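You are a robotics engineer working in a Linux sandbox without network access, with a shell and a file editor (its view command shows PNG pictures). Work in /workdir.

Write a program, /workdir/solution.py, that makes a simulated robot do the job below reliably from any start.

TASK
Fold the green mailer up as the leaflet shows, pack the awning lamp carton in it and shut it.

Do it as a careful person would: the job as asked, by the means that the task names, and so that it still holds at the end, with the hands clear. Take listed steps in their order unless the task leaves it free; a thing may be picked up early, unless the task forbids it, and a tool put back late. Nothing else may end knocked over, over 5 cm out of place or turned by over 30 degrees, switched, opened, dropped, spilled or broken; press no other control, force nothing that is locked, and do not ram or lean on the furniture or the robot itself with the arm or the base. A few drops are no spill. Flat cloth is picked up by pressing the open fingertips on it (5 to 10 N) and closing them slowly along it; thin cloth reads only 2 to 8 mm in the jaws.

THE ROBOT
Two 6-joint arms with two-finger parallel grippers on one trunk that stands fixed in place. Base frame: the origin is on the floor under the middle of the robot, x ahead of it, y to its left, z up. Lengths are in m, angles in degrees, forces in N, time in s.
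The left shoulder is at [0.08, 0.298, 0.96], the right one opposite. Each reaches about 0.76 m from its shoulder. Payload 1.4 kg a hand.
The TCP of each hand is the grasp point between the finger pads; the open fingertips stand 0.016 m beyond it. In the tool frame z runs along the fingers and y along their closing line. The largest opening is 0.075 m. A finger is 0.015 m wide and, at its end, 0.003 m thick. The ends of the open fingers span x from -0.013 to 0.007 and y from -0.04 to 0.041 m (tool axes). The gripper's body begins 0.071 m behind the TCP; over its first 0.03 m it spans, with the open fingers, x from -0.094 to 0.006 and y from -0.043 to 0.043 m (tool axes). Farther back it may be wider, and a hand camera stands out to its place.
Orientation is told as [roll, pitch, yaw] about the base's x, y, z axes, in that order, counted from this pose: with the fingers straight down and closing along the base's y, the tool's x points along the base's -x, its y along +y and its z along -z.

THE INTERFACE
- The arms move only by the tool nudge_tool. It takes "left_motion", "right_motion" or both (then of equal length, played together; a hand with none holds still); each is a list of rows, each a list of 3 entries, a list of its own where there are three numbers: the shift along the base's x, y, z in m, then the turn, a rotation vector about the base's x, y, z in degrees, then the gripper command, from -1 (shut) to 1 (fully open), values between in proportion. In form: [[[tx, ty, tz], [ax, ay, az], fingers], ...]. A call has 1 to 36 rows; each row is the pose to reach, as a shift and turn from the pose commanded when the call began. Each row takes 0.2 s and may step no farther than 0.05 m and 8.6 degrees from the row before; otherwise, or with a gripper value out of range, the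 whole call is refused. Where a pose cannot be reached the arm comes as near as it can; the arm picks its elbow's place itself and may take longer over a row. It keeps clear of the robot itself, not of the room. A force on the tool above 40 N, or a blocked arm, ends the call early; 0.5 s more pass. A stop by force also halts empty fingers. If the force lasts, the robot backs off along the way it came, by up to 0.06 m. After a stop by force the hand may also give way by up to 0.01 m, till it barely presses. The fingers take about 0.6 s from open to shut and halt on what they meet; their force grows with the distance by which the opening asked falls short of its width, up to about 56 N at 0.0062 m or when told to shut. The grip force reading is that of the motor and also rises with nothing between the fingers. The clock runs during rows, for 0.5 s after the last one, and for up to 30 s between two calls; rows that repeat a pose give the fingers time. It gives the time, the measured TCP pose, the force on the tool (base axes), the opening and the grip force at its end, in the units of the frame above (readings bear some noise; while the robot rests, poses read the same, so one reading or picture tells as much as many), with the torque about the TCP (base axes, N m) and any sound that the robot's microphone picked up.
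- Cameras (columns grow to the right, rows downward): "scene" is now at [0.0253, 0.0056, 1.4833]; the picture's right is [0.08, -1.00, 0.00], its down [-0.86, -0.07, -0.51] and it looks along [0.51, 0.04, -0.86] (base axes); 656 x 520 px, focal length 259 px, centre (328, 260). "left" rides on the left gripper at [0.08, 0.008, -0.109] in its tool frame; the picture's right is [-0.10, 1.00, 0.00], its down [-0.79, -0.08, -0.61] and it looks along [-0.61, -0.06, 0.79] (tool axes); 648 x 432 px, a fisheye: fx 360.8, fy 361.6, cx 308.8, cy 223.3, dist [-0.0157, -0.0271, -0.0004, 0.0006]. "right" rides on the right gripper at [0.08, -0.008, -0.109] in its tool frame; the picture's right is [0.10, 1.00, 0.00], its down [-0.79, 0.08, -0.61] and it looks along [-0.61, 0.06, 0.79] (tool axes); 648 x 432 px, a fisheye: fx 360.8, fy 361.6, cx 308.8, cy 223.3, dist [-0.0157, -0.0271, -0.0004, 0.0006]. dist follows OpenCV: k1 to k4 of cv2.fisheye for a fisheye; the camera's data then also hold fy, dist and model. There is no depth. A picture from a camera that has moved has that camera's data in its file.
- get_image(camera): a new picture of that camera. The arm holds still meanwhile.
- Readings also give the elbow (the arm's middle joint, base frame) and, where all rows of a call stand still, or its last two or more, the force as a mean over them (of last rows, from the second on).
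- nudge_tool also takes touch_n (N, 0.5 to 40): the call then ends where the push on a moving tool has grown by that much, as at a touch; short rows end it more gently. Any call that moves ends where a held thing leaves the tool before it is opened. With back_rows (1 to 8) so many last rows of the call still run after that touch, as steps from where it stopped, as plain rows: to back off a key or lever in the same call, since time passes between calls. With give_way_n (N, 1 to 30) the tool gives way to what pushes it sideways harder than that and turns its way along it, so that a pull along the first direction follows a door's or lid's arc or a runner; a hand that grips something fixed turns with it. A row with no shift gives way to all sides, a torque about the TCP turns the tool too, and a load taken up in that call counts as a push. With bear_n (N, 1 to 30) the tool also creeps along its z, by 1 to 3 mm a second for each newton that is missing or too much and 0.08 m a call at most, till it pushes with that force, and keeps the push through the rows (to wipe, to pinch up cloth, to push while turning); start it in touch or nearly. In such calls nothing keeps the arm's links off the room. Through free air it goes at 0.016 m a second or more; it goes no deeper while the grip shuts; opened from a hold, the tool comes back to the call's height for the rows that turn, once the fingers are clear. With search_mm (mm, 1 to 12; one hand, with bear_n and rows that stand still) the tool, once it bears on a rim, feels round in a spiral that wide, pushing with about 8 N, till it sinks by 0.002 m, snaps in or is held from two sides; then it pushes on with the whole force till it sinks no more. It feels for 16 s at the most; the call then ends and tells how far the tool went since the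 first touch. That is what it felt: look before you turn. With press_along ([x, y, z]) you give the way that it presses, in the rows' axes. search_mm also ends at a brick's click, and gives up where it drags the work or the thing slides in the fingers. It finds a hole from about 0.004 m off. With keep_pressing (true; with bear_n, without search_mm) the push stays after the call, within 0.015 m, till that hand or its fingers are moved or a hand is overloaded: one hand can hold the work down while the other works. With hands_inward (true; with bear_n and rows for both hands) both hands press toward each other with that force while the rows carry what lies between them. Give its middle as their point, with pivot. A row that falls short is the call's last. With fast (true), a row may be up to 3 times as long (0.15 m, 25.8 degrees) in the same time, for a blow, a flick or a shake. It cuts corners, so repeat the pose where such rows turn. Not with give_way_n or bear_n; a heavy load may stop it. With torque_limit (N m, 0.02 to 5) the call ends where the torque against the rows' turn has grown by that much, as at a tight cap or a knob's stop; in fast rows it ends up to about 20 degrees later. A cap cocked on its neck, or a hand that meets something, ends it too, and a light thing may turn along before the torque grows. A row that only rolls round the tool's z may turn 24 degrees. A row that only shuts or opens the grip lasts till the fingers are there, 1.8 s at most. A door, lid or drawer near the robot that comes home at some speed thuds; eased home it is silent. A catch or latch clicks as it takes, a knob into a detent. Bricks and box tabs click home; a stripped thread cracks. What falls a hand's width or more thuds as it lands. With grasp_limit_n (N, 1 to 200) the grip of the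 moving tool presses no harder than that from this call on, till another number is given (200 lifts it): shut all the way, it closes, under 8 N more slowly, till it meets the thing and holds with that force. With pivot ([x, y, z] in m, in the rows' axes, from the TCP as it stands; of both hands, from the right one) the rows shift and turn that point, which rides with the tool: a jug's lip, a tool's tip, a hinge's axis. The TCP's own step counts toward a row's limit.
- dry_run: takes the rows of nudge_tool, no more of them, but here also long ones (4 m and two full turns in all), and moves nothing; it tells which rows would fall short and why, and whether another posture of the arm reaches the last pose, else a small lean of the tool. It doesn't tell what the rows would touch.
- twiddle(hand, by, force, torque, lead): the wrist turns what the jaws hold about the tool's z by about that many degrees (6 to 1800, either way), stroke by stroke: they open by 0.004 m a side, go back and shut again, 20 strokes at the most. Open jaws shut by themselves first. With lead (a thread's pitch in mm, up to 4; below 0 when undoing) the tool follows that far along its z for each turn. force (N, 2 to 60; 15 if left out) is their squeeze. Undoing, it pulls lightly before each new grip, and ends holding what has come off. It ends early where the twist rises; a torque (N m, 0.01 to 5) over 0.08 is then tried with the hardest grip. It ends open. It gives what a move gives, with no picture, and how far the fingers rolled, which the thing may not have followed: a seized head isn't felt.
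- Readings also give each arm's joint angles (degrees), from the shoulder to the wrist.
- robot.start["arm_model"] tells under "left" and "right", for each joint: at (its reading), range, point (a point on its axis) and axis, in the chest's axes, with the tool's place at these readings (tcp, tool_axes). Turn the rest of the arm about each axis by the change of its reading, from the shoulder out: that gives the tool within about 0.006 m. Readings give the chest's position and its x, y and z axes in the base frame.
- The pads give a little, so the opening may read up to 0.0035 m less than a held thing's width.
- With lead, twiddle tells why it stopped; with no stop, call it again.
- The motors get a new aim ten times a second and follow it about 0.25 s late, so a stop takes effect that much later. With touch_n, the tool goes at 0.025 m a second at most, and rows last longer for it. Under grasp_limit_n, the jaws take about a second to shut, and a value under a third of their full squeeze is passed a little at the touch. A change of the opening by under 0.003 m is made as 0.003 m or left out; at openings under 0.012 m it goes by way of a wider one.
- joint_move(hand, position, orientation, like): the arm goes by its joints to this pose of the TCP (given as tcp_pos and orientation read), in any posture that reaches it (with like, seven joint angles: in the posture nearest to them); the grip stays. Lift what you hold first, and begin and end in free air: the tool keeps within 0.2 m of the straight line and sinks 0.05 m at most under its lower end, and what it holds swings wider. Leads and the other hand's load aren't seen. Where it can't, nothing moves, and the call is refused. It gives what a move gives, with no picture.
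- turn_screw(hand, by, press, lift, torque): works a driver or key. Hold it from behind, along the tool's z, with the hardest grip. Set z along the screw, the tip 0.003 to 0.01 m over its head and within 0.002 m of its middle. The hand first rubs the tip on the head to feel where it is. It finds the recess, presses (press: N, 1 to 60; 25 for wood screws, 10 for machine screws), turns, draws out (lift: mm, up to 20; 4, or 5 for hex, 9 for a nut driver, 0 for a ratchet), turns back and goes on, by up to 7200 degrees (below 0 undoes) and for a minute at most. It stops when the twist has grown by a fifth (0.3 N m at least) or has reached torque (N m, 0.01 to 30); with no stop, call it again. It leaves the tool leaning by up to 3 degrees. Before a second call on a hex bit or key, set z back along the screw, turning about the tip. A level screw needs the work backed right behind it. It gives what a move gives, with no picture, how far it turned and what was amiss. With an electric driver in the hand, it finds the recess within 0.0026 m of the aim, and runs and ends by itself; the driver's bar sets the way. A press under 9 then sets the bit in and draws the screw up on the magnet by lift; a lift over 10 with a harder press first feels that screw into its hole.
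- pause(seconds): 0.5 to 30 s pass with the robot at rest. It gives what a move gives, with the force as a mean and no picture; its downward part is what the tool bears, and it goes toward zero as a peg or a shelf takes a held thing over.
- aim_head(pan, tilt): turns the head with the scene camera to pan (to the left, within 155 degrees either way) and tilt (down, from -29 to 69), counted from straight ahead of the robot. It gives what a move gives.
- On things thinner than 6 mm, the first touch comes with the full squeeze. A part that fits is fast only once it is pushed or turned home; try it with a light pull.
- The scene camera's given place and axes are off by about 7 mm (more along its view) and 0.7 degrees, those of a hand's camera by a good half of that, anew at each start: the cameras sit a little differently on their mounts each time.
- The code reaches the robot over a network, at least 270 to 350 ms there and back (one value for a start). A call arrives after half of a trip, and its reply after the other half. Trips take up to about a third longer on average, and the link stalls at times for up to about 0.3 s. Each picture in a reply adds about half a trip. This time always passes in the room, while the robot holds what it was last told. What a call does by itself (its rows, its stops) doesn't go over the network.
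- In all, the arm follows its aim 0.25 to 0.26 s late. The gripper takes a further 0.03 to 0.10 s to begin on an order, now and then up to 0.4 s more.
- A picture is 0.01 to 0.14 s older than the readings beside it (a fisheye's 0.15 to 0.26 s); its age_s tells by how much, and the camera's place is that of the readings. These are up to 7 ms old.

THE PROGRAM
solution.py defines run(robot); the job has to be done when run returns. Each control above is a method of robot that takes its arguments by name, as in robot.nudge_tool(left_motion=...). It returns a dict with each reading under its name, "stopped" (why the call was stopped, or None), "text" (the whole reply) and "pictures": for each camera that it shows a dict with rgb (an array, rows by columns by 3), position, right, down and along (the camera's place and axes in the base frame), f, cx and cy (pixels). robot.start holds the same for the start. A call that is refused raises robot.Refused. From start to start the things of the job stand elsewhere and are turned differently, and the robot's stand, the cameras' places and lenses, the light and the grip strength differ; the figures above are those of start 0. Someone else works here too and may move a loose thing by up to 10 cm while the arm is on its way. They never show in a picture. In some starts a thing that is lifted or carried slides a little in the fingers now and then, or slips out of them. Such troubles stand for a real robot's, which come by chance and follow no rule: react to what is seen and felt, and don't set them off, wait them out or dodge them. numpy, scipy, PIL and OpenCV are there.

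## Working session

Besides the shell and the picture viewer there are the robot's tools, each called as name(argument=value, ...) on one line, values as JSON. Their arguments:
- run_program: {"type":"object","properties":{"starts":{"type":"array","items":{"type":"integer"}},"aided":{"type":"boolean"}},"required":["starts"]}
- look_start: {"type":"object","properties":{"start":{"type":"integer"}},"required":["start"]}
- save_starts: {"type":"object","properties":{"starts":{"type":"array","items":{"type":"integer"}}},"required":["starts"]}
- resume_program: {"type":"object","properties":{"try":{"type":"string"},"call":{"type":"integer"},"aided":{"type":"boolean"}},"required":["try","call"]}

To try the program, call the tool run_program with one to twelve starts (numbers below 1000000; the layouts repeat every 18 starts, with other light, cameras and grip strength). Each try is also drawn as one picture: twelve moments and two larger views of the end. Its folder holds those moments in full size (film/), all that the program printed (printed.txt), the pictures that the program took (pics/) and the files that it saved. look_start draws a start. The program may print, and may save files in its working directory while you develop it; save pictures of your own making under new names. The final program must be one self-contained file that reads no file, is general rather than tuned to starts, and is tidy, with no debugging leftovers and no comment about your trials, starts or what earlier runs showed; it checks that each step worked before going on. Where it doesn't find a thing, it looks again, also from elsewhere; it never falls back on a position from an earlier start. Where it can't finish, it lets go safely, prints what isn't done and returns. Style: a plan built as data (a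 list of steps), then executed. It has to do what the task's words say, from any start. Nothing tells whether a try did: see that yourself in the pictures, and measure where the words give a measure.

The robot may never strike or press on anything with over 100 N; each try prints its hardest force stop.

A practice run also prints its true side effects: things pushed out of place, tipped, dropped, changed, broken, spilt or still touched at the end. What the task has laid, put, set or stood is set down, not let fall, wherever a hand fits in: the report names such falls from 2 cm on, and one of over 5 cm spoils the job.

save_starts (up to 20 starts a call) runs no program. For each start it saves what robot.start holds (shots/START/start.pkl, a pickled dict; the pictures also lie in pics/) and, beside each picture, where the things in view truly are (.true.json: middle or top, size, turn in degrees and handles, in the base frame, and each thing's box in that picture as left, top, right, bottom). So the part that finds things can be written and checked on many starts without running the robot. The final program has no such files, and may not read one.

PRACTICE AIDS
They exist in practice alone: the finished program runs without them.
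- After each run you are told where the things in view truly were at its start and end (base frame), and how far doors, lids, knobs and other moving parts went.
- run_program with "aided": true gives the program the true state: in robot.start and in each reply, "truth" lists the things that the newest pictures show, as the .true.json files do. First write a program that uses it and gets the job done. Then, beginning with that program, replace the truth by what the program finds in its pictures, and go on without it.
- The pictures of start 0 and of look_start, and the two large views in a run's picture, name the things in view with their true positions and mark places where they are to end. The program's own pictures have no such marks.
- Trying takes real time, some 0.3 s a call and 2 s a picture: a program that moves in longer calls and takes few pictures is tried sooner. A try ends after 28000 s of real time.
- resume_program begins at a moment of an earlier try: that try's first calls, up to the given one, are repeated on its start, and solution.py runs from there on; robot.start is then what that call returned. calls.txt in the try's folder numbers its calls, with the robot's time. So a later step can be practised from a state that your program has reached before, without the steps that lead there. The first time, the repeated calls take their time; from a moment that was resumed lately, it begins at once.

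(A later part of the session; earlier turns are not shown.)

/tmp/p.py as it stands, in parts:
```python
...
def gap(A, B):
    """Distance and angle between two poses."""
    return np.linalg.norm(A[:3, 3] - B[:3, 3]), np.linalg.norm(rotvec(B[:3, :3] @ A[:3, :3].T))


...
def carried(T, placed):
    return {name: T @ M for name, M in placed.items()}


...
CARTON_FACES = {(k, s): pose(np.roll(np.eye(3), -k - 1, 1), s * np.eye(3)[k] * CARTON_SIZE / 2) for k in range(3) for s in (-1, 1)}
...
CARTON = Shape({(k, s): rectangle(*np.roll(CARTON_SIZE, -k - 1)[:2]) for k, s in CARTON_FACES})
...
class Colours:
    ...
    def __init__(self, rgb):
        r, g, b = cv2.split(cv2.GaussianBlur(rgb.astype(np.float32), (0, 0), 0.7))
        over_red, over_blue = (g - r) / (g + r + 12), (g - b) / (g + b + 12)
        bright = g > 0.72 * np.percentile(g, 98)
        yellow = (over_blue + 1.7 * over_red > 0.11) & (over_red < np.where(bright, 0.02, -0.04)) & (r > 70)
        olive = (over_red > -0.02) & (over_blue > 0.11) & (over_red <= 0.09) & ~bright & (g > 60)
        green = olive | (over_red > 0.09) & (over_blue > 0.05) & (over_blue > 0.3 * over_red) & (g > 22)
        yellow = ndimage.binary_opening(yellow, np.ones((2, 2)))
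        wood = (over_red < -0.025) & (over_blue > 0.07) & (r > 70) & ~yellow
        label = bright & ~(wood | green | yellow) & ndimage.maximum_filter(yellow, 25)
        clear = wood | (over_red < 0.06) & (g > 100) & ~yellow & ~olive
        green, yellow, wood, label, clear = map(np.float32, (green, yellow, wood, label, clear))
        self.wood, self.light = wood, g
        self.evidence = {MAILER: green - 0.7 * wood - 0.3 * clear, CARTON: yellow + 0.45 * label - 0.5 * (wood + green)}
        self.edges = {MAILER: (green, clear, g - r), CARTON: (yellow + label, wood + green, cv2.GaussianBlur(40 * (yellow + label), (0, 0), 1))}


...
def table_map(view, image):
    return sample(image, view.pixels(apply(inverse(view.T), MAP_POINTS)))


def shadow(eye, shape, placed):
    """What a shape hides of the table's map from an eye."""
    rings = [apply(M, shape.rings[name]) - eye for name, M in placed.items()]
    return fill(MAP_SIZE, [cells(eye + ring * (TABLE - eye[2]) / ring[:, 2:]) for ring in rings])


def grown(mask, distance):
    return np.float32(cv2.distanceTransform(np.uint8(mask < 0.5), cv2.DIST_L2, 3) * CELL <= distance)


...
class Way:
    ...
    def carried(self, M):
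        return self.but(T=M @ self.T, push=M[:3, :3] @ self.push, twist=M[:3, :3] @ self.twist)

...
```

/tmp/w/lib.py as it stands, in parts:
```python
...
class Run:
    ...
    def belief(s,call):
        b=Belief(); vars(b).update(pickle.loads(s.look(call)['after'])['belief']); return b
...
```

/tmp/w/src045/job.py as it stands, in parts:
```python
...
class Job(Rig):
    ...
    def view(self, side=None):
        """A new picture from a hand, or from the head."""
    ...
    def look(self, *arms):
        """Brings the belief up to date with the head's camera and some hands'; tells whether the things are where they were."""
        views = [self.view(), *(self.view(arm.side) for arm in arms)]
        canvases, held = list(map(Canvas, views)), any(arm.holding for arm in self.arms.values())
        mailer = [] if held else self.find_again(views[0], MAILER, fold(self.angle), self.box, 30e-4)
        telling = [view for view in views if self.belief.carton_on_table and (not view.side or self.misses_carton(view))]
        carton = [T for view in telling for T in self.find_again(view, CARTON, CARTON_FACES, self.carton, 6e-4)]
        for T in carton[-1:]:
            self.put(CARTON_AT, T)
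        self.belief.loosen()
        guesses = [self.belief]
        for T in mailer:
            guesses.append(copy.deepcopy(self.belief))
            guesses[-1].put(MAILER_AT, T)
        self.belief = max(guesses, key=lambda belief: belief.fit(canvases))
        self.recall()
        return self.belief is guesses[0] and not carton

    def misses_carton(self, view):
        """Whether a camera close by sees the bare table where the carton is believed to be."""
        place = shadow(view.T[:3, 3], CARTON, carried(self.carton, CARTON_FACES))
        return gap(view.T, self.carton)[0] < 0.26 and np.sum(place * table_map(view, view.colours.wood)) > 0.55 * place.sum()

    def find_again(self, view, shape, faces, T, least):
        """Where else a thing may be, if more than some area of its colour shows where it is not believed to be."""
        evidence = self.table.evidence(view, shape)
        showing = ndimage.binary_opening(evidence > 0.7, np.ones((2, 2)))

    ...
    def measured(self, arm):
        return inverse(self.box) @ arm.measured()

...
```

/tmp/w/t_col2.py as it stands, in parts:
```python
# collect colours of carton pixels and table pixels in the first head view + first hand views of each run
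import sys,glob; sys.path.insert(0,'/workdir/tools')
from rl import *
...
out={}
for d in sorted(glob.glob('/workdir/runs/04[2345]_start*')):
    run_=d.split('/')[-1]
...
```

```bash
cd /workdir; cat src/motion.py src/carton.py
```

```text
OPEN, TIP = 0.075, 0.0155
FAST, STEADY, GENTLE = 0.047, 0.015, 0.004
JOINT_FRICTION = np.radians([0.4, 0.88, 0.95, 1.05, 0.95, 1.0])
JOINT_STIFFNESS = vec(75, 75, 75, 13, 13, 10)


class Way:
    """A point on a hand's way: the tool's pose, the opening, the force and moment with which the fingertips push,
    and the longest row by which it is approached."""

    def __init__(self, T, opening, push=(0, 0, 0), twist=(0, 0, 0), pace=FAST):
        self.T, self.opening, self.push, self.twist, self.pace = T, opening, vec(*push), vec(*twist), pace

    def carried(self, M):
        return self.but(T=M @ self.T, push=M[:3, :3] @ self.push, twist=M[:3, :3] @ self.twist)

    def but(self, shift=(0, 0, 0), **changes):
        return Way(**{**vars(self), "T": pose(p=shift) @ self.T, **changes})

    def toward(self, other, t):
        opening = other.opening and (1 - t) * self.opening + t * other.opening
        return Way(blend(self.T, other.T, t), opening, (1 - t) * self.push + t * other.push, (1 - t) * self.twist + t * other.twist)


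def way(tip, R, opening, finger=None, **more):
    """The fingertips' middle at `tip`, or the inner edge of the end of the finger that lies toward `finger`."""
    across = 0 if finger is None else np.sign(R[:, 1] @ finger) * opening / 2
    return Way(pose(R, tip - R @ vec(0, across, TIP)), opening, **more)


def leaning(toward, degrees, camera):
    """Tool axes with the wrist leaning from the vertical toward a level direction."""
    a = np.radians(degrees)
    return aim(-np.sin(a) * unit(toward) - np.cos(a) * UP, camera)


def about(point, axis, degrees):
    R = turn(unit(axis) * np.radians(degrees))
    return pose(R, point - R @ point)


def steps(a, b, size):
    return np.linspace(a, b, int(np.ceil(abs(b - a) / size)) + 1)[1:]


def along(w, distance):
    return w.but(shift=distance * w.T[:3, 2])


def slack(w):
    return w.but(push=(0, 0, 0), twist=(0, 0, 0))


def parts(pairs, length, degrees):
    """Into how many parts the moves between pairs of poses must be cut to be that short."""
    return max(int(max(d / length, np.degrees(a) / degrees)) + 1 for d, a in (gap(A, B) for A, B in pairs))


# A commanded pose and opening, and by how much the joints are commanded beyond where they are wanted.
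Row = namedtuple("Row", "T opening bias")


class Arm:
    """One arm: what it was told, what it reads, and how its true joint angles differ from those."""

    def __init__(self, side, reply):
        self.side, self.out = side, MIRROR[side] * RIGHT
        self.offset, self.holding, self.load = np.zeros(6), None, None
        self.note(reply)
        self.asked = self.opening
        self.restart()

    def note(self, reply):
        self.reading, self.opening = read_pose(reply, self.side), reply[self.side + "_opening"]
        self.joints = solve(self.side, self.reading)[0]

    def restart(self):
        """After a stop the commanded pose is the measured one."""
        self.command, self.want, self.aim, self.adrift = self.reading, self.joints, self.joints, False
        self.lead, self.push, self.twist = np.zeros(6), np.zeros(3), np.zeros(3)

    def catch_up(self, bias):
        """Infers from the readings what the arm is commanded to."""
        self.want, self.push, self.twist, self.aim = self.joints, np.zeros(3), np.zeros(3), self.joints + bias
        self.command = forward(self.side, self.aim)

    def measured(self):
        return forward(self.side, self.joints + self.offset)

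    def wanted(self):
        return Way(forward(self.side, self.want + self.offset), self.asked, self.push, self.twist)

    def keep_holding(self):
        self.holding = self.want, self.push, self.twist

    def row_for(self, goal):
        """What to command so that the soft joints, against their friction, bring the tool to the goal."""
        q = np.clip(solve(self.side, goal.T)[0] - self.offset, JOINT_LOW, JOINT_HIGH)
        self.lead = np.clip(self.lead + (q - self.want) / np.radians(0.25), -1, 1)
        self.want, self.asked, self.push, self.twist = q, goal.opening, goal.push, goal.twist
        self.aim = np.clip(q + JOINT_FRICTION * self.lead + self.strain(q, goal), JOINT_LOW, JOINT_HIGH)
        return Row(forward(self.side, self.aim), goal.opening, self.aim - q)

    def strain(self, q, goal):
        """How far the joints yield under the push of a way."""
        wrench = np.r_[goal.push, goal.twist + np.cross(TIP * goal.T[:3, 2], goal.push)]
        return jacobian(self.side, q).T @ wrench / JOINT_STIFFNESS if wrench.any() else 0.0


class Rig:
    """The robot's two arms, and the clicks that it has heard."""

    def __init__(self, robot):
        self.robot, self.reply, self.clicks = robot, robot.start, 0
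        self.arms = {side: Arm(side, robot.start) for side in SIDES}

    def note(self, reply):
        self.clicks += str(reply.get("heard")).count("click")
        if "left_opening" in reply:
            self.reply = reply
            for arm in self.arms.values():
                arm.note(reply)
        return reply

    def other(self, arm):
        return self.arms["left" if arm.side == "right" else "right"]

    def pause(self, seconds):
        self.note(self.robot.pause(seconds=seconds))

    def renew_holds(self, busy):
        """A hand that holds the work down loses its push when either arm is stopped."""
        for arm in self.arms.values():
            if arm not in busy and arm.holding and not arm.push.any():
                want, push, twist = arm.holding
                T = forward(arm.side, want + arm.offset)
                self.send(self.in_reach([{arm: arm.row_for(Way(T, arm.asked, t * push, t * twist))} for t in (0.3, 0.6, 0.85, 1)]))

    def move(self, ways, grip=None):
        """Takes each arm through its list of ways, given in the base frame; tells whether it got through."""
        self.renew_holds(ways)
        paths, rows = [[arm.wanted(), *path] for arm, path in ways.items()], []
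        for k in range(len(paths[0]) - 1):
            n = parts([(path[k].T, path[k + 1].T) for path in paths], min(path[k + 1].pace for path in paths), 8)
            rows += [{arm: arm.row_for(path[k].toward(path[k + 1], (i + 1) / n)) for arm, path in zip(ways, paths)} for i in range(n)]
        for _ in range(len(rows) // 30 + 5):
            rows = self.in_reach(rows)
            self.send(rows[:36], grip)
            rows = self.still_to_do(rows)
            if not rows:
                return rows is not None
        for arm in ways:
            arm.catch_up(arm.lead * JOINT_FRICTION)
        return False

    @staticmethod
    def in_reach(rows):
        """The rows with others put between them where they lie too far apart."""
        fine, last = [], {arm: arm.command for arm in rows[0]}
        for row in rows:
            n = parts([(last[arm], r.T) for arm, r in row.items()], 0.049, 8.4)
            fine += [{arm: r._replace(T=blend(last[arm], r.T, (i + 1) / n)) for arm, r in row.items()} for i in range(n)]
            last = {arm: r.T for arm, r in row.items()}
        return fine

    def send(self, rows, grip=None):
        motions = {"grasp_limit_n": grip} if grip else {}
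        for arm in rows[0]:
            C, arm.command = arm.command, rows[-1][arm].T
            motions[arm.side + "_motion"] = [
                [(T[:3, 3] - C[:3, 3]).tolist(), np.degrees(rotvec(T[:3, :3] @ C[:3, :3].T)).tolist(),
                 float(np.clip(2 * opening / OPEN - 1, -1, 1))] for T, opening, _ in (row[arm] for row in rows)]
        if self.note(self.robot.nudge_tool(**motions))["stopped"]:
            for arm in self.arms.values():
                arm.command = arm.reading
                if arm not in rows[0]:
                    arm.restart()

    def still_to_do(self, rows):
        """The rows that are left after a call, or None where it has ended too badly to go on.
        It is harmless if card slips from jaws that are not meant to grip it, or if a row falls a little short."""
        stopped, text = self.reply["stopped"], self.reply["text"]
        slipped = re.search(r"row (\d+) \((\w+) hand\): the held thing left", stopped or "")
        short = re.search(r"(\w+) hand out of reach.*?row (\d+).*short by ([\d.]+) m and ([\d.]+) deg", text)
        if slipped and self.arms[slipped[2]] in rows[0] and rows[int(slipped[1]) - 1][self.arms[slipped[2]]].opening > 0.004:
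            self.renew_holds(rows[0])
            return rows[int(slipped[1]) - 1:]
        if stopped:
            for arm in rows[0]:
                arm.restart()
            return None
        if not short:
            return rows[36:]
        row = rows[int(short[2]) - 1]
        for arm, r in row.items():
            arm.adrift |= arm.side == short[1]
            arm.command = forward(arm.side, arm.joints + r.bias) if arm.side == short[1] else r.T
        if float(short[3]) < 0.012 and float(short[4]) < 7:
            return rows[int(short[2]):]
        for arm, r in row.items():
            arm.catch_up(r.bias)
        return None


HALF_TURNS = [pose(rz(a)) for a in (0, np.pi)]

# Grips across the carton's width, in its frame: the hand's lean along it, its place along it, and the camera's side.
CARTON_GRIPS = [way(vec(shift, 0, 0.002 - 0.008 * np.cos(np.radians(lean))), leaning(-RIGHT, lean, camera * RIGHT), OPEN)
                for lean, shift, camera in ((24, -0.02, -1), (32, -0.02, -1), (24, -0.004, -1), (32, -0.004, -1), (12, -0.02, -1), (0, 0.015, 1),
                                            (15, 0, 1), (30, -0.01, 1), (42, -0.025, -1), (42, -0.025, 1))]


def carton_move(job, arm, goals, skews=((0, 0),), need=0.01):
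    """How much room a hand has to take the carton and set it down, with its grip and its ways there.
    The jaws may be tilted and turned a little against the carton, which then settles in them."""
    placed, found = fold(job.angle), []

    def rooms_of(w):
        return (room(job, arm, w.but(shift=h * UP), placed) for h in (0, 0.06))

    for grip in CARTON_GRIPS:
        takes = [grip.carried(inverse(job.box) @ job.carton @ H @ pose(rz(np.radians(b)) @ rx(np.radians(a)))) for a, b in skews for H in HALF_TURNS]
        puts = [grip.but(opening=0.062).carried(inverse(job.box) @ goal @ H) for goal in goals for H in HALF_TURNS]
        take, put = (best_of(ways, rooms_of, need) for ways in (takes, puts))
        found.append((min(*rooms_of(take), *rooms_of(put)), grip, take, put))
        if found[-1][0] >= need:
            break
    return max(found, key=lambda f: f[0])


def move_carton(job, arm, grip, take, put):
    """Takes the carton and sets it down; if the way is barred, it is set back."""
    on_carton = take.carried(inverse(job.carton) @ job.box)
    arrive(job, arm, take.but(shift=0.06 * UP))
    origin = on_carton.carried(job.carton)
    take = origin.carried(inverse(job.box))
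    job.go(arm, take.but(shift=0.03 * UP), take, step=0.012)
    job.go(arm, *[take.but(opening=0)] * 3, grip=9 + 3 * min(job.attempt, 2))
    trace('taken')
    expect(arm.opening > 0.045, "the jaws have missed the carton")
    arm.load, job.belief.carton_on_table = apply(inverse(grip.T), CARTON_POINTS), False
    if not any(carry(job, arm, put) and job.look(arm) and lower(job, arm, put) for _ in range(2)):
        put = origin.carried(inverse(job.box))
        if carry(job, arm, put):
            lower(job, arm, put)
    arm.load, held, there = None, arm.opening > 0.045, slack(job.now(arm)).but(opening=put.opening)
    job.put(CARTON_AT, arm.measured() @ inverse(grip.T), 0.012)
    expect(held, "the carton has slipped from the jaws")
    job.tries(arm, there, there, there.but(shift=0.06 * UP), grip=200, step=0.02)


def carry(job, arm, put):
    """Lifts the carton, if the hand still has it, and takes it over its place; tells whether it got there."""
    here = slack(job.now(arm))
    try:
        expect(arm.opening > 0.045, "the jaws are empty")
        job.go(arm, here.but(shift=0.012 * UP, pace=0.002), here.but(shift=max(0.012, 0.075 - here.T[2, 3]) * UP), step=0.02)
        travel(job, arm, put.but(shift=0.09 * UP - 0.03 * AWAY, opening=0))
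    except Failed as failure:
        print(f"carry: {failure}")
        return False
    return True


def lower(job, arm, put):
    """Lowers the carton till it bears; tells whether it got to its place."""
    held = put.but(opening=0)
    job.tries(arm, held.but(shift=0.075 * UP - 0.006 * AWAY), held.but(shift=0.012 * UP), held.but(push=-UP, pace=GENTLE), step=0.015)
    trace('set')
    return job.measured(arm)[2, 3] < held.T[2, 3] + 0.015


def draw_carton(job, arm):
    """Shut fingers reach over the carton's far edge and draw it toward the shoulder."""
    inward = unit((arm_base(arm.side) - job.carton[:3, 3]) * (1, 1, 0))
    near = np.sign(inward @ job.carton[:3, :3])

    def at(option, distance, force=0):
        tip = apply(job.carton, vec(0.032, -CARTON_SIZE[1] / 2, 0) * near + 0.012 * UP) - 0.018 * inward
        R = leaning(inward, option[0], inward) @ rz(np.radians(option[1]))
        return way(tip + distance * inward, R, 0, push=force * (0.4 * inward - UP)).carried(inverse(job.box))

    option = first_with_room(job, arm, [(lean, roll) for lean in range(30, 76, 3) for roll in (0, 45, -45, 70, -70)], lambda o: [
        (at(o, d, 2).but(shift=h * UP), {}) for d in (0, 0.08) for h in (0, 0.025)], 0.008)
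    arrive(job, arm, at(option, 0).but(shift=0.025 * UP))
    job.go(arm, at(option, 0).but(shift=0.02 * UP), at(option, 0).but(pace=GENTLE), at(option, 0, 2), at(option, 0.08, 2),
           at(option, 0.08), at(option, 0.075).but(shift=0.05 * UP), step=0.012)
    job.put(CARTON_AT, pose(p=0.06 * inward) @ job.carton, 0.02)


def bare_places(job, arm):
    """Poses for the carton on the bare table, handy for an arm and clear of the work; the best first."""
    handy = vec(0.34, -0.23 * MIRROR[arm.side])

    def merit(T):
        points = apply(T, CARTON_POINTS)
        spare = min(job.table.from_edge(points) - 0.02, job.table.from_others(points) - 0.04, from_work(job, points) - 0.015, 0)
        return 10 * min(spare, job.table.from_leaflet(points).min() - 0.08) - np.linalg.norm(T[:2, 3] - handy)

    shifts = [vec(x, y * MIRROR[arm.side]) for x in np.arange(-0.06, 0.25, 0.03) for y in np.arange(-0.33, 0.07, 0.03)]
    places = sorted((place_at(*handy + shift, yaw) @ CARTON_LYING for shift in shifts for yaw in (0, 45, 90, 135)), key=merit, reverse=True)
    return places[:10]


def set_aside(job, arm):
    """Brings the carton to a bare place beside the work, or at least nearer."""
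    free, *move = carton_move(job, arm, bare_places(job, arm), [(0, 0), *[(a, b) for a in (0, -12, 12) for b in (-15, 15)]])
    trace('aside', round(free, 3))
    if free > 0.008:
        move_carton(job, arm, *move)
    else:
        draw_carton(job, arm)


def in_box(job):
    return np.all(np.abs(apply(inverse(job.box) @ job.carton, CARTON_POINTS))[:, :2] < (HALF_U, HALF_V))


def pack(job, arm):
    """Lays the carton in the box, if the hand can take it there from where it lies; else it is brought to a better place."""
    if not in_box(job):
        places = [pose(rz(-MIRROR[arm.side] * np.radians(turned)), (0, v, CARD)) @ CARTON_LYING
                  for turned, v in ((0, -0.004), (0, -0.012), (9, -0.009), (17, -0.005))]
        free, *move = carton_move(job, arm, [job.box @ T for T in places], need=0.008)
        trace('packing', round(free, 3))
        if free < 0.001 - 0.007 * job.attempt or job.attempt == 2:
            return set_aside(job, arm)
        move_carton(job, arm, *move)
    for make_way in (stand_by, park):
        make_way(job, arm)
        view = job.view()
        found, share = search(view, job.table.evidence(view, CARTON), CARTON, CARTON_FACES, job.carton, 90)
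        trace('packed', round(share, 2), (1e3 * (inverse(job.box) @ found)[:2, 3]).round())
        if share > 0.45:
            job.put(CARTON_AT, found)
            job.belief.carton_on_table = not in_box(job)
            return
```

```bash
cd /workdir; python3 - <<'E'
import sys; sys.path.insert(0,'/workdir/tools'); from ed import sub
sub('src/sight.py',("""        olive = (over_red""","""        yellow &= (r < 247) | (over_blue > 0.19)
        olive = (over_red"""))
E
tools/bx.sh /tmp/p.py; sed -i "s/04\[2345\]/045/" /tmp/w/t_col2.py; python3 /tmp/w/t_col2.py | sed 's/\.0//g; s/ //g'; grep -n "job.look\|\.look(" src/*.py | cut -c1-150; cat src/route.py
```

```text
045_start164('scene',1548,[247,238,125],22,'')('hand',8546,[184,141,37],204,[221,214,148])
045_start165('scene',545,[235,224,133],44,[203,197,144])('hand',783,[143,105,23],6,'')
045_start166('scene',2418,[208,178,75],0,'')('hand',2032,[199,155,48],4,'')
045_start170('scene',730,[208,178,73],0,'')('hand',579,[210,158,39],2,'')
045_start171('scene',927,[227,210,123],0,'')('hand',1783,[164,120,30],1,'')
045_start172('scene',853,[228,215,110],44,[194,197,148])('hand',7040,[130,102,22],533,[107,86,44])
045_start173('scene',859,[190,151,61],8,'')('hand',7430,[172,133,32],162,[150,133,86])
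045_start175('scene',2174,[183,156,58],6,'')('hand',3419,[191,146,37],4,'')
045_start176('scene',568,[226,213,127],18,'')('hand',3396,[150,114,31],6,'')
045_start177('scene',2242,[221,189,70],0,'')('hand',1657,[178,137,37],92,[106,89,48])
045_start178('scene',1065,[223,194,107],12,'')('hand',3054,[143,107,23],8,'')
045_start179('scene',575,[227,215,132],8,'')('hand',10629,[192,155,48],1511,[211,178,59])
src/carton.py:40:    if not any(carry(job, arm, put) and job.look(arm) and lower(job, arm, put) for _ in range(2)):
src/folds.py:297:        job.look(job.other(arm))
src/hands.py:73:        job.look(arm)
src/hands.py:99:    expect(job.look(arm), "something has been moved")
src/lid.py:152:    job.look(helper, arm)
src/plan.py:26:        job.look(arm)
src/plan.py:159:        job.look(step.arm)
src/plan.py:169:    job.look()
src/plan.py:176:    job.look(*job.arms.values())
src/route.py:119:    expect(job.look(arm), "something has been moved")


def postures_of(job, arm, w):
    """The joint angles that an arm truly has at a way, and those that it is told."""
    q = solve(arm.side, job.box @ w.T)[0]
    return q, q - arm.offset + arm.strain(q, w.carried(job.box))


def room(job, arm, w, placed=None, whole=False, partner=None):
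    """How much room an arm has at a way: to its joints' limits, the robot's body, the other arm and the things."""
    other, turning = job.other(arm), solve(arm.side, job.box @ w.T)[1]
    q, told = postures_of(job, arm, w)
    centres, as_told = balls(arm.side, q, w.opening), balls(arm.side, told, w.opening)
    theirs = postures_of(job, other, partner) if partner else (other.joints + other.offset, other.aim)
    radius = BALL_RADIUS - (0 if whole else WORKING)
    found = [0.15 * min(turning, (told - JOINT_LOW).min(), (JOINT_HIGH - told).min(), 1.35 - abs(q[4])),
             0.05 * (min(q[2], told[2]) + np.pi / 2 - FOREARM_BEND - 0.25),
             body_clearance(arm.side, as_told), (centres[:, 2] - radius - TABLE).min(),
             *[arm_clearance(a, balls(other.side, b, (partner or other).opening)) for a, b in zip((centres, as_told), theirs)]]
    if job.table:
        found.append((job.table.from_leaflet(centres) - BALL_RADIUS).min())
    if job.belief.carton_on_table:
        found.append((box_clearance(job.carton, CARTON_SIZE, centres) - radius).min() + 0.008)
    if placed:
        found.append((MAILER.clearance(placed, apply(inverse(job.box), centres)) - radius).min())
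    if placed and arm.load is not None:
        found.append(min(MAILER.clearance(placed, apply(w.T, arm.load)).min(), apply(w.T, arm.load)[:, 2].min()))
    return min(found)


def best_of(options, rooms_of, need=0.012):
    """The first option that leaves room enough everywhere, else the one that leaves most."""
    best, most = None, -np.inf
    for option in options:
        least = np.inf
        for free in rooms_of(option):
            least = min(least, free)
            if least <= most:
                break
        if least > most:
            best, most = option, least
        if most >= need:
            break
    if most < 0.003 < need: trace('option', len(options), round(most, 3))
    return best


def first_with_room(job, arm, options, make, need=0.012):
    """`make` gives an option's ways, each with the crease angles that have changed by then."""
    return best_of(options, lambda o: (room(job, arm, w, fold({**job.angle, **angles})) for w, angles in make(o)), need)


def by_joints(job, arm, a, b):
    """Ways from one way to another with the tool's place going straight and the wrist's joints turning evenly."""
    qa, qb = (solve(arm.side, job.box @ w.T)[0] for w in (a, b))
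    count = int(max(gap(a.T, b.T)[0] / 0.045, np.abs(qb - qa).max() / 0.135)) + 1
    return [Way(pose(job.box[:3, :3].T @ forward(arm.side, qa + t * (qb - qa))[:3, :3], a.toward(b, t).T[:3, 3]),
                a.toward(b, t).opening) for t in np.arange(1, count + 1) / count]


def way_round(job, arm, here, goal):
    """The ways of the shortest of some detours that keeps an arm clear of everything, and how much room they have to spare.
    If none does, the best is bent about at random."""
    placed, chance = fold(job.angle), np.random.default_rng(0)
    ends = [(w.T, room(job, arm, w, placed, True)) for w in (here, goal)]
    if ends[1][1] < -0.005: trace('travel spare', 'goal', round(ends[1][1], 3))
    expect(ends[1][1] > -0.025, f"the {arm.side} hand has no room at its goal")

    def lifted(w, height, shift):
        return w.but(shift=UP * max(0, height - w.T[2, 3]) + shift)

    def ways_of(via):
        return [w for a, b in zip([here, *via], [*via, goal]) for w in by_joints(job, arm, a, b)]

    def spares_of(via):
        for w in ways_of(via):
            need = min(np.interp(gap(w.T, T)[0], (0, 0.04, 0.15), (min(free, 0.027) - 0.002, np.clip(free + 0.004, 0.006, 0.025), 0.025))
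                       for T, free in ends)
            yield room(job, arm, w, placed, True) - need

    shifts = [vec(0, 0, 0), -0.05 * AWAY, 0.07 * arm.out - 0.03 * AWAY, 0.04 * AWAY]
    detours = [[lifted(here, h, a), lifted(goal, h, b)] for h in (0.08, 0.12, 0.16, 0.2, 0.25) for a in shifts for b in shifts]
    detours.sort(key=lambda via: sum(gap(a.T, b.T)[0] for a, b in zip([here, *via], [*via, goal])))
    direct, corner = ways_of([]), (goal.T - here.T)[:3, 3] * (0.5, -0.5, 0)
    for shift in (corner, -corner, *sorted(chance.normal(0, 0.09, (100, 3)), key=np.linalg.norm)):
        detours.append([lifted(here, 0.08, 0), lifted(direct[len(direct) // 2], 0.1, vec(*shift[:2], abs(shift[2]))), lifted(goal, 0.08, 0)])
    for spread in np.linspace(0.04, 0.015, 12):
        via = best_of(detours, spares_of, -0.001)
        spare = min(spares_of(via))
        if spare > -0.003:
            break
        detours = [via, *[[w.but(shift=chance.normal(0, spread, 3) * chance.integers(2)) for w in via] for _ in range(25)]]
    if spare < -0.003: trace('travel spare', round(spare, 3), [round(float(f), 3) for _, f in ends])
    return ways_of(via), spare


def travel(job, arm, goal):
    """Takes the hand through free air; slowly where it is tight, or with a load."""
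    if arm.holding:
        let_go(job, arm)
    if goal.opening < arm.opening - 0.01 and arm.load is None:
        job.go(arm, slack(job.now(arm)).but(opening=goal.opening), grip=200)
    ways, spare = way_round(job, arm, slack(job.now(arm)), goal)
    expect(spare > (-0.028 if arm.load is None else -0.012), f"the {arm.side} hand has no way there")
    job.go(arm, *ways, step=FAST if spare > -0.003 and arm.load is None else 0.025)
    astray = np.abs(arm.joints - arm.want).max() > np.radians(7)
    if astray or arm.adrift:
        arm.catch_up(arm.lead * JOINT_FRICTION)
        arm.adrift = False
    if astray:
        trace('astray')
        job.go(arm, *by_joints(job, arm, job.now(arm), goal))


def arrive(job, arm, goal, *creases):
    """Travels to where a piece of work begins, and looks at it from there, above all at some creases."""
    travel(job, arm, goal)
    job.belief.question(creases)
    expect(job.look(arm), "something has been moved")


def park(job, arm):
    R = leaning(vec(-1, 0, 0), 0, vec(-1, 0, 0))
    travel(job, arm, way(vec(0.23, -0.52 * MIRROR[arm.side], 0.94), R, OPEN).carried(inverse(job.box)))


def let_go(job, arm):
    """Lifts a hand that has pressed the mailer down."""
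    arm.holding, here = None, job.now(arm)
    free = slack(here)
    tops = [free.but(shift=h * UP + d * (arm.out - AWAY)) for h in (0.12, 0.09, 0.06) for d in (0, 0.02)]
    job.go(arm, here.but(push=0.5 * here.push), free, free.but(shift=0.03 * UP), first_with_room(job, arm, tops, lambda w: [(w, {})]))


def unpinch(job, arm):
    arm.holding, held = None, job.now(arm)
    here = slack(held).but(T=job.measured(arm))
    loose = here.but(opening=0.03)
    job.go(arm, held.toward(here, 0.5), here.but(push=-UP), loose, loose, along(loose, -0.06).but(shift=0.02 * UP), grip=200)
    trace('let go')


def stand_by(job, arm):
    """Takes a hand aside, out of the other's way."""
    places = [way(u * arm.out + v * AWAY + 0.15 * UP, leaning(arm.out - AWAY, lean, k * arm.out - AWAY), OPEN)
              for u in (0.24, 0.32) for lean, k in ((25, 0.3), (10, 0.3), (25, 1.5)) for v in (-0.04, 0, 0.04, 0.08, 0.14, -0.1)]
    travel(job, arm, first_with_room(job, arm, places, lambda w: [(w, {})], 0.025))


def withdraw(job, arm):
    """Lets go of whatever a hand may have, and draws it back along its fingers."""
    arm.holding = None
    here = slack(job.now(arm)).but(T=job.measured(arm))
    loose = here.but(opening=min(OPEN, arm.opening + 0.016))
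    backs = [along(loose, -d).but(shift=h * UP) for d, h in ((0.05, 0.02), (0.03, 0.04), (0.01, 0.05), (0, 0))]
    job.tries(arm, here, loose, loose, first_with_room(job, arm, backs, lambda w: [(w, {})], 0.004), step=0.015, grip=200)


def give(job, arm, w, direction):
    """How far the soft joints let the tool yield for each newton from a direction."""
    J = jacobian(arm.side, solve(arm.side, job.box @ w.T)[0])[:3]
    return np.linalg.norm((J / JOINT_STIFFNESS) @ J.T @ job.box[:3, :3] @ direction)
```

```bash
cd /workdir; python3 - <<'E'
import sys; sys.path.insert(0,'/workdir/tools'); from ed import sub
sub('src/job.py',("""        telling = [view for view in views if self.belief.carton_on_table and (not view.side or self.misses_carton(view))]
        carton = [T for view in telling for T in self.find_again(view, CARTON, CARTON_FACES, self.carton, 6e-4)]
""","""        carton = [T for view in views if self.belief.carton_on_table for T in self.find_carton(view)]
"""),
("""        return self.belief is guesses[0] and not carton

    def misses_carton(self, view):
        \"\"\"Whether a camera close by sees the bare table where the carton is believed to be.\"\"\"
        place = shadow(view.T[:3, 3], CARTON, carried(self.carton, CARTON_FACES))
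        return gap(view.T, self.carton)[0] < 0.26 and np.sum(place * table_map(view, view.colours.wood)) > 0.55 * place.sum()

    def find_again(self, view, shape, faces, T, least):
        \"\"\"Where else a thing may be, if more than some area of its colour shows where it is not believed to be.\"\"\"
        evidence = self.table.evidence(view, shape)
""","""        return self.belief is guesses[0] and not any(gap(T, arm.measured())[0] < 0.25 for T in carton for arm in arms)

    def find_carton(self, view):
        \"\"\"Where else the carton may be: anywhere if the table is seen bare at its place, else only near that.\"\"\"
        place = shadow(view.T[:3, 3], CARTON, carried(self.carton, CARTON_FACES))
        gone = np.sum(place * table_map(view, view.colours.wood)) > 0.55 * place.sum()
        if view.side and not (gone and gap(view.T, self.carton)[0] < 0.26):
            return []
        return self.find_again(view, CARTON, CARTON_FACES, self.carton, 6e-4, grown(place, 2 if gone else 0.13))

    def find_again(self, view, shape, faces, T, least, within=1):
        \"\"\"Where else a thing may be, if more than some area of its colour shows where it is not believed to be.\"\"\"
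        evidence = self.table.evidence(view, shape) * within
"""),
("tells whether the things are where they were.","tells whether the things near them are where they were."))
E
awk '/STAGE 11/,0' runs/045_start170/log.txt | cut -c1-200 | head -60
```

```text
STAGE 11 fold the tuck flap and the far wing
== move_box l [381] 838s @377,180,-60  
    look 384 l [363,175] box[17,0]-4 carton[2,-2]+1 RT:90/78 
  pinched [388] 854s @370,175,-59 l[-44,-58,35]w2 
    look 391 l [347,61] box[11,9]-3 carton[-4,-2]-0 RT:90/78 RI:90/101 
  dragged [393] 859s @349,146,-104 tilt(1, 2) l[-55,-53,32]w2 front=91
    look 394 l [341,72] box[12,10]-3 carton[-5,-1]-1 RT:90/78 RI:90/101 
  dragged [396] 862s @364,153,-106 tilt(1, 2) l[-55,-52,32]w2 
    look 397 l [354,90] box[11,11]-3 carton[-2,-1]+0 RT:90/78 RI:90/101 
== fold_flap r [399] 865s @363,153,-106 tilt(1, 2)  
      option 18 -0.001
    look 401 r [279,218] box[11,10]-2 carton[-8,-2]-0 RT:90/78 RI:90/101 
  pinched [405] 876s @363,153,-107 tilt(1, 2) l[-56,-52,31]w2 r[78,76,226]w2 
  folded (-30, 55, -1) [406] 881s @370,157,-105 l[-55,-52,31]w2 r[91,105,178]w2 back=85 lid=-22 flap=115
  let go [408] 886s @370,157,-106 l[-54,-53,31]w2 r[128,65,268]w30 back=89 lid=-8 flap=54
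    look 408 r [456,252] box[13,10]-3 carton[-2,-1]-0 RT:90/78 RI:90/101 
== fold_wing r [410] 886s @370,157,-106  
    look 411 r [381,143] box[14,10]-3 carton[-4,-2]-2 RT:90/78 RI:90/101 
  turned (80, 1, 8) [414] 901s @366,157,-107 l[-53,-51,31]w2 r[101,81,149]w46 lid=9 RW=11
  squeezed [415] 905s @366,157,-107 l[-53,-51,31]w2 r[77,87,147]w0 RW=7
fold_wing: the right wing has slipped
    look 416 r [294,172,294,172] box[14,10]-4 carton[1,-1]-1 RT:90/78 RI:90/101 
== fold_wing r [418] 907s @366,157,-107  lid=2 RW=2
    look 419 r [433,163] box[14,10]-3 carton[0,0]-1 RT:90/78 RI:90/101 
  turned (80, 1, 15) [422] 918s @365,157,-108 l[-53,-51,30]w2 r[99,79,148]w50 lid=10 RW=7
  squeezed [423] 922s @365,157,-108 l[-53,-51,30]w2 r[82,81,144]w0 RW=12
fold_wing: the right wing has slipped
    look 424 r [457,174] box[14,10]-3 carton[-5,0]-2 RT:91/78 RI:91/101 
== fold_wing r [426] 925s @365,157,-108  lid=2 RW=2
    look 427 r [466,163] box[14,11]-3 carton[-4,0]-2 RT:92/78 RI:92/101 
  turned (80, 1, 15) [430] 936s @365,157,-108 l[-53,-51,30]w2 r[99,78,147]w50 lid=10 RW=8
  squeezed [431] 939s @365,157,-108 l[-53,-51,30]w2 r[81,80,144]w0 RW=12
fold_wing: the right wing has slipped
    look 432 r [474,183] box[14,10]-3 carton[-4,0]-1 RT:92/78 RI:92/101 
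== fold_wing r [434] 942s @365,157,-108  lid=2 RW=2
    look 435 r [473,173] box[14,10]-3 carton[-3,0]-2 RT:93/78 RI:93/101 
  turned (80, 1, 15) [438] 953s @365,157,-108 l[-53,-51,30]w2 r[98,77,148]w50 lid=11 RW=8
  squeezed [439] 956s @365,157,-108 l[-53,-51,30]w2 r[82,77,145]w1 RW=13
fold_wing: the right wing has slipped
    look 440 r [467,184] box[13,10]-3 carton[-3,-1]-2 RT:93/78 RI:93/101 
fold the tuck flap and the far wing: fold_wing has not worked
  RECOVER [442] 959s @365,157,-108 l[-53,-51,30]w2 r[132,82,167]w17 lid=4 RW=3
    look 444  [562] box[13,11]-3 carton[0,-1]-1 RT:93/78 
    look 447 lr [596,346,437] box[12,11]-3 carton[0,-1]-0 RT:93/78 RI:93/101 
== move_box l [450] 976s @359,161,-109  
    look 452 l [554,129] box[12,11]-4 carton[2,-1]+0 RT:93/78 RI:93/101 
  pinched [456] 990s @353,164,-109 l[-26,-54,34]w2 
    look 459 l [513,41] box[13,10]-3 carton[1,-1]+0 RT:93/78 RI:93/101 
  dragged [461] 993s @354,157,-105 l[-25,-54,33]w2 
    look 462 l [515,49] box[14,10]-3 carton[0,-1]-0 RT:93/78 RI:93/101 
  dragged [464] 996s @366,157,-104 l[-24,-54,34]w2 
    look 465 l [515,38] box[14,10]-3 carton[0,-1]-0 RT:93/78 RI:93/101 
== fold_wing r [467] 999s @366,157,-104  
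    look 468 r [418,179] box[14,10]-3 carton[0,0]+0 RT:93/78 RI:93/101 
  turned (80, 1, 15) [471] 1014s @366,157,-104 l[-25,-53,33]w2 r[100,76,150]w47 lid=10 RW=7
  squeezed [472] 1018s @366,157,-104 l[-25,-53,33]w2 r[82,78,144]w0 RW=12
fold_wing: the right wing has slipped
    look 473 r [432,191] box[14,9]-4 carton[1,-1]-0 RT:93/78 RI:93/101 
== fold_wing r [475] 1020s @366,157,-104  lid=3 RW=2
    look 476 r [432,165] box[14,10]-4 carton[2,0]+0 RT:93/78 RI:93/101 
```

```bash
cd /workdir; for s in 164 166 171 172 173 175 176 177 178 179; do echo "-- $s"; awk '/STAGE 10/,/STAGE 12/' runs/045_start$s/log.txt | grep -E "turned|squeezed|slipped|fold_wing" | sed 's/@[^ ]* //' | cut -c1-150; done
```

```text
-- 164
== fold_wing l [345] 706s  
  turned (70, -1, 0) [349] 720s l[-99,45,138]w48 r[9,-4,4]w0 LW=102
  squeezed [350] 724s l[-75,61,137]w6 r[9,-4,4]w0 LW=172
== fold_wing r [383] 787s  
  turned (80, 1, 8) [387] 800s tilt(1, 2) l[-55,-69,37]w2 r[81,72,149]w54 lid=11 RW=10
  squeezed [388] 804s l[-55,-69,37]w2 r[57,72,143]w0 
fold_wing: the right wing has slipped
== fold_wing r [391] 806s  lid=2 RW=2
  turned (80, 1, 15) [395] 817s l[-56,-69,37]w2 r[83,49,138]w47 RW=99
  squeezed [396] 821s l[-56,-68,37]w2 r[65,56,137]w6 RW=172
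-- 166
== fold_wing l [344] 745s  
  turned (70, -1, 0) [348] 759s l[-96,43,136]w48 r[14,-8,2]w0 back=91 LW=101
  squeezed [349] 763s l[-72,57,136]w6 r[14,-8,2]w0 LW=172
== fold_wing r [382] 830s  
  turned (80, 1, 8) [386] 844s tilt(1, 2) l[-53,-70,37]w2 r[85,71,149]w46 lid=9 RW=11
  squeezed [387] 847s tilt(1, 0) l[-52,-70,37]w2 r[61,70,144]w0 lid=7 RW=18
fold_wing: the right wing has slipped
== fold_wing r [390] 850s  lid=2 RW=10
  turned (80, 1, 15) [394] 860s l[-52,-70,37]w2 r[89,47,136]w47 lid=-1 RW=94
  squeezed [395] 865s l[-53,-69,37]w2 r[72,55,136]w6 lid=2 RW=172
-- 171
== fold_wing l [343] 720s  
  turned (70, -1, 0) [347] 734s l[-104,42,137]w46 r[5,-27,1]w0 back=91 front=89 lid=1 LW=92
  squeezed [348] 738s l[-80,54,137]w6 r[5,-27,1]w0 LW=172
== fold_wing r [381] 804s  
  turned (80, 1, 8) [385] 818s tilt(1, 0) l[-54,-77,36]w2 r[91,64,149]w49 lid=10 RW=11
  squeezed [386] 822s l[-54,-77,36]w2 r[67,62,145]w0 lid=7 RW=14
fold_wing: the right wing has slipped
== fold_wing r [389] 824s  lid=2 RW=7
  turned (80, 1, 15) [393] 834s l[-53,-77,35]w2 r[94,41,134]w51 lid=-1 RW=96
  squeezed [394] 839s l[-54,-78,36]w2 r[77,46,136]w6 lid=3 RW=172
-- 172
== fold_wing l [404] 833s  
  turned (70, -1, 8) [408] 846s l[-88,49,136]w55 r[18,-4,3]w0 back=91 LW=97 flap=-0
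  squeezed [409] 849s l[-67,64,136]w6 r[17,-4,3]w0 LW=172
== fold_wing r [448] 924s  
  turned (80, 1, 8) [452] 938s tilt(1, 2) l[-54,-66,36]w2 r[87,76,151]w54 lid=11 RW=11
  squeezed [453] 942s tilt(1, 0) l[-54,-66,36]w2 r[64,76,147]w0 lid=8
fold_wing: the right wing has slipped
== fold_wing r [456] 944s  lid=2 RW=5
fold_wing: something has been moved
== fold_wing r [462] 952s  
  turned (80, 1, 15) [466] 963s l[-54,-65,36]w2 r[92,54,139]w47 RW=95
  squeezed [467] 967s l[-54,-65,36]w2 r[75,60,140]w6 RW=172
-- 173
== fold_wing l [347] 727s  
  turned (70, -1, 0) [351] 743s l[-80,60,136]w47 r[25,6,3]w0 LW=103 flap=-0
  squeezed [352] 747s l[-57,74,137]w6 r[25,6,3]w0 LW=172
== fold_wing r [384] 811s  
  turned (80, 1, 8) [388] 825s tilt(1, 2) l[-54,-51,38]w2 r[84,88,149]w46 front=91 lid=9 RW=11
  squeezed [389] 829s tilt(1, 0) l[-54,-51,38]w2 r[59,88,147]w0 
fold_wing: the right wing has slipped
== fold_wing r [392] 831s  lid=3 RW=3
  turned (80, 1, 15) [396] 842s l[-55,-50,38]w2 r[89,65,137]w52 RW=99
  squeezed [397] 846s l[-53,-50,38]w2 r[74,70,138]w6 RW=172
-- 175
== fold_wing l [337] 719s  
  turned (70, -1, 0) [341] 733s l[-91,44,139]w51 r[14,-14,0]w0 LW=100
  squeezed [342] 737s l[-71,57,138]w6 r[15,-14,1]w0 LW=172
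== fold_wing r [375] 804s  
  turned (80, 1, 8) [379] 818s tilt(1, 2) l[-47,-70,37]w2 r[93,69,149]w54 lid=10 RW=10
  squeezed [380] 821s l[-47,-69,37]w2 r[70,70,145]w0 lid=8
fold_wing: the right wing has slipped
== fold_wing r [383] 824s  lid=2 RW=4
  turned (80, 1, 15) [387] 834s l[-46,-70,37]w2 r[97,47,136]w52 RW=97
  squeezed [388] 839s l[-46,-70,37]w2 r[79,51,137]w6 RW=172
-- 176
== fold_wing l [342] 718s  
  turned (70, -1, 0) [346] 731s l[-82,59,134]w46 r[26,4,3]w0 LW=102 back=91
  squeezed [347] 735s l[-57,74,134]w6 r[26,4,3]w0 LW=172
== fold_wing r [380] 804s  
  turned (80, 1, 8) [384] 817s l[-53,-52,33]w2 r[89,85,151]w50 lid=10 RW=11
  squeezed [385] 821s l[-53,-51,33]w2 r[65,86,147]w0 lid=6 RW=16
fold_wing: the right wing has slipped
== fold_wing r [388] 823s  lid=2 RW=9
  turned (80, 1, 15) [392] 833s l[-53,-52,33]w2 r[91,63,137]w48 lid=-2 RW=95
  squeezed [393] 838s l[-53,-52,33]w2 r[75,67,137]w6 lid=3 RW=172
-- 177
== fold_wing l [331] 680s  
  turned (70, -1, 0) [335] 694s l[-104,36,136]w46 r[3,-18,0]w0 LW=100
  squeezed [336] 697s l[-80,49,138]w6 r[3,-19,0]w0 LW=172
== fold_wing r [369] 762s  
  turned (80, 1, 8) [373] 774s tilt(1, 2) l[-49,-81,36]w2 r[88,58,149]w54 front=91 lid=11 RW=10
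  squeezed [374] 778s l[-49,-81,36]w2 r[65,59,145]w0 lid=8
fold_wing: the right wing has slipped
== fold_wing r [377] 780s  lid=2 RW=2
  turned (80, 1, 15) [381] 791s l[-48,-81,36]w2 r[92,35,136]w47 RI=97 lid=-1 RW=95
  squeezed [382] 795s l[-49,-80,35]w2 r[76,39,136]w6 lid=3 RW=172
-- 178
== fold_wing l [336] 699s  
  turned (70, -1, 0) [340] 713s l[-94,52,138]w47 r[15,-4,2]w0 back=91 LW=101
  squeezed [341] 717s l[-70,64,139]w6 r[15,-4,2]w0 LW=172
== fold_wing r [374] 783s  
  turned (80, 1, 8) [378] 797s tilt(1, 0) l[-53,-66,37]w2 r[93,58,134]w47 front=91 lid=-0 RW=92
  squeezed [379] 801s l[-52,-65,37]w2 r[77,61,134]w5 RW=172
-- 179
== fold_wing l [371] 809s  
  turned (70, -1, 0) [375] 823s l[-95,51,136]w56 r[17,0,3]w0 LW=100
  squeezed [376] 826s l[-71,64,137]w6 r[15,-1,3]w0 LW=172
== fold_wing r [412] 895s  
  turned (80, 1, 8) [416] 909s l[-58,-64,36]w2 r[83,76,148]w46 lid=10 RW=12
  squeezed [417] 913s l[-58,-64,36]w2 r[60,76,145]w0 
fold_wing: the right wing has slipped
== fold_wing r [420] 916s  lid=2 RW=4
  turned (80, 1, 15) [424] 926s l[-58,-64,36]w2 r[89,53,135]w48 lid=-1 RW=93
  squeezed [425] 930s l[-58,-64,36]w2 r[72,60,135]w6 RW=172
```

```bash
cd /workdir; tools/bx.sh /tmp/p.py; python3 tools/rl.py 045_start170 419 045_start173 393; cat src/model.py | sed -n 1,125p
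```

```text
045_start170 419 RT:90/78 RI:90/101
045_start173 393 


# The mailer's frame: origin on the table under the middle of its floor, u to the right, v toward the lid, z up.
UP, RIGHT, AWAY = vec(0, 0, 1), vec(1, 0, 0), vec(0, 1, 0)
TABLE, CARD = 0.74, 0.003
HALF_U, HALF_V, WALL = 0.1083, 0.0665, 0.063
EAR_U, WING_U, TOP_U, INNER_U, END_U = 0.105, 0.0965, 0.1713, 0.1782, 0.2392
LID_V, FLAP_V, END_V = 0.1294, 0.2591, 0.3153


def both_halves(points):
    return points + [(-u, v) for u, v in points[::-1]]


def make_panels():
    """name: (parent, point on the crease, direction of the crease, outline in the flat blank)"""
    panels = {
        "floor": (None, (0, 0), (1, 0), both_halves([(HALF_U, -HALF_V), (HALF_U, HALF_V)])),
        "front": ("floor", (0, -HALF_V), (-1, 0), both_halves(
            [(0.003, -0.119), (0.008, -0.1225), (0.0108, -LID_V), (EAR_U, -LID_V), (EAR_U, -HALF_V)])),
        "back": ("floor", (0, HALF_V), (1, 0), both_halves([(EAR_U, HALF_V), (EAR_U, LID_V)])),
        "lid": ("back", (0, LID_V), (1, 0), both_halves([(WING_U, LID_V), (WING_U, FLAP_V)])),
        "flap": ("lid", (0, FLAP_V), (1, 0), both_halves(
            [(0.0925, FLAP_V), (0.0918, 0.299), (0.0888, 0.3065), (0.083, 0.3122), (0.075, END_V)])),
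    }
    ear = [(EAR_U, 0.0695), (0.162, 0.0695), (0.1674, 0.0745), (0.1674, 0.1118), (0.145, 0.1243), (EAR_U, 0.1272)]
    wing = [(WING_U, 0.133), (0.106, 0.1343), (0.1175, 0.1408), (0.131, 0.155), (0.141, 0.170), (0.1507, 0.188),
            (0.1507, 0.233), (WING_U, 0.2527)]
    for side, s in MIRROR.items():
        def add(name, parent, crease, outline):
            panels[f"{side} {name}"] = (parent, (s * crease, 0), (0, -s), [(s * u, v) for u, v in outline])
        add("front ear", "front", EAR_U, [(u, -v) for u, v in ear])
        add("back ear", "back", EAR_U, ear)
        add("outer", "floor", HALF_U, [(HALF_U, -HALF_V), (TOP_U, -HALF_V), (TOP_U, HALF_V), (HALF_U, HALF_V)])
        add("top", f"{side} outer", TOP_U, [(TOP_U, -0.0635), (INNER_U, -0.0635), (INNER_U, 0.0635), (TOP_U, 0.0635)])
        add("inner", f"{side} top", INNER_U, [(INNER_U, -0.0632), (END_U, -0.0602), (END_U, 0.0602), (INNER_U, 0.0632)])
        add("wing", "lid", WING_U, wing)
    return panels


PANELS = make_panels()


def fold(angles):
    """Where each panel of the flat blank gets to, for crease angles in degrees."""
    placed = {"floor": np.eye(4)}
    for name, (parent, point, axis, _) in PANELS.items():
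        if parent:
            R, pivot = turn(vec(*axis, 0) * np.radians(angles.get(name, 0.0))), vec(*point, CARD / 2)
            placed[name] = placed[parent] @ pose(R, pivot - R @ pivot)
    return placed


def crease(name, angles={}):
    """A panel's crease in the mailer's frame: a point on it, and its direction."""
    parent, point, axis, _ = PANELS[name]
    M = fold(angles)[parent]
    return apply(M, vec(*point, CARD / 2)), M[:3, :3] @ vec(*axis, 0)


def lineage(name):
    return [name, *lineage(PANELS[name][0])] if name else []


def place_at(x, y, yaw):
    """A pose on the table."""
    return pose(rz(np.radians(yaw)), (x, y, TABLE))


def close_to(A, B, distance, degrees):
    return gap(A, B)[0] < distance and gap(A, B)[1] < np.radians(degrees)


def bearing(T):
    return np.degrees(np.arctan2(T[1, 0], T[0, 0]))


class Shape:
    """Flat faces of one thickness, each given by its outline in its own frame.
    Points are strung along the outlines, each with its face, its outward direction and whether the edge is a cut one."""

    def __init__(self, outlines, thickness=0.0):
        self.names, self.thickness, self.rings, self.planes = list(outlines), thickness, {}, {}
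        points, outward, face, middles = [], [], [], {}
        for k, (name, outline) in enumerate(outlines.items()):
            corners, ring, middles[name] = np.array(outline, float), [], []
            sense = np.sign(cv2.contourArea(np.float32(corners), True))
            for a, b in zip(corners, np.roll(corners, -1, 0)):
                n, d = max(1, round(np.linalg.norm(b - a) / 0.005)), unit(b - a)
                middles[name] += [len(points) + min(i + 1, n - 1) for i in range(0, n, 3)]
                points += [(*(a + (b - a) * (i + 0.5) / n), thickness / 2) for i in range(n)]
                ring += [(*(a + (b - a) * i / n), thickness / 2) for i in range(0, n, 3)]
                outward += [sense * vec(d[1], -d[0], 0)] * n
                face += [k] * n
            hull = cv2.convexHull(np.float32(corners))[:, 0].astype(float)
            normals = np.array([unit((d[1], -d[0])) for d in np.roll(hull, -1, 0) - hull])
            self.rings[name], self.planes[name] = np.array(ring), (normals, np.sum(normals * hull, 1))
        self.points, self.outward, self.face = np.array(points), np.array(outward), np.array(face)
        self.cut = np.all([self.beside(name, self.points + 0.001 * self.outward) > 0 for name in outlines], 0) & (thickness > 0)
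        self.ring_cut = {name: self.cut[middles[name]] for name in outlines}

    def beside(self, name, points):
        """How far outside a face's outline points in its own frame lie; below 0 on the face."""
        normals, offsets = self.planes[name]
        return (points[:, :2] @ normals.T - offsets).max(1)

    def clearance(self, placed, points):
        """How far points lie from the nearest face."""
        local = {name: apply(inverse(M), points) for name, M in placed.items()}
        return np.min([np.hypot(np.maximum(self.beside(name, p), 0), p[:, 2] - self.thickness / 2)
                       for name, p in local.items()], 0) - self.thickness / 2


def rectangle(x, y):
    return [(-x / 2, -y / 2), (x / 2, -y / 2), (x / 2, y / 2), (-x / 2, y / 2)]


def box_clearance(T, size, points):
    """How far points lie from a block of that size about a pose."""
    outside = np.abs(apply(inverse(T), points)) - np.asarray(size) / 2
    return np.linalg.norm(np.maximum(outside, 0), axis=1) + np.minimum(outside.max(1), 0)


def carried(T, placed):
    return {name: T @ M for name, M in placed.items()}
```

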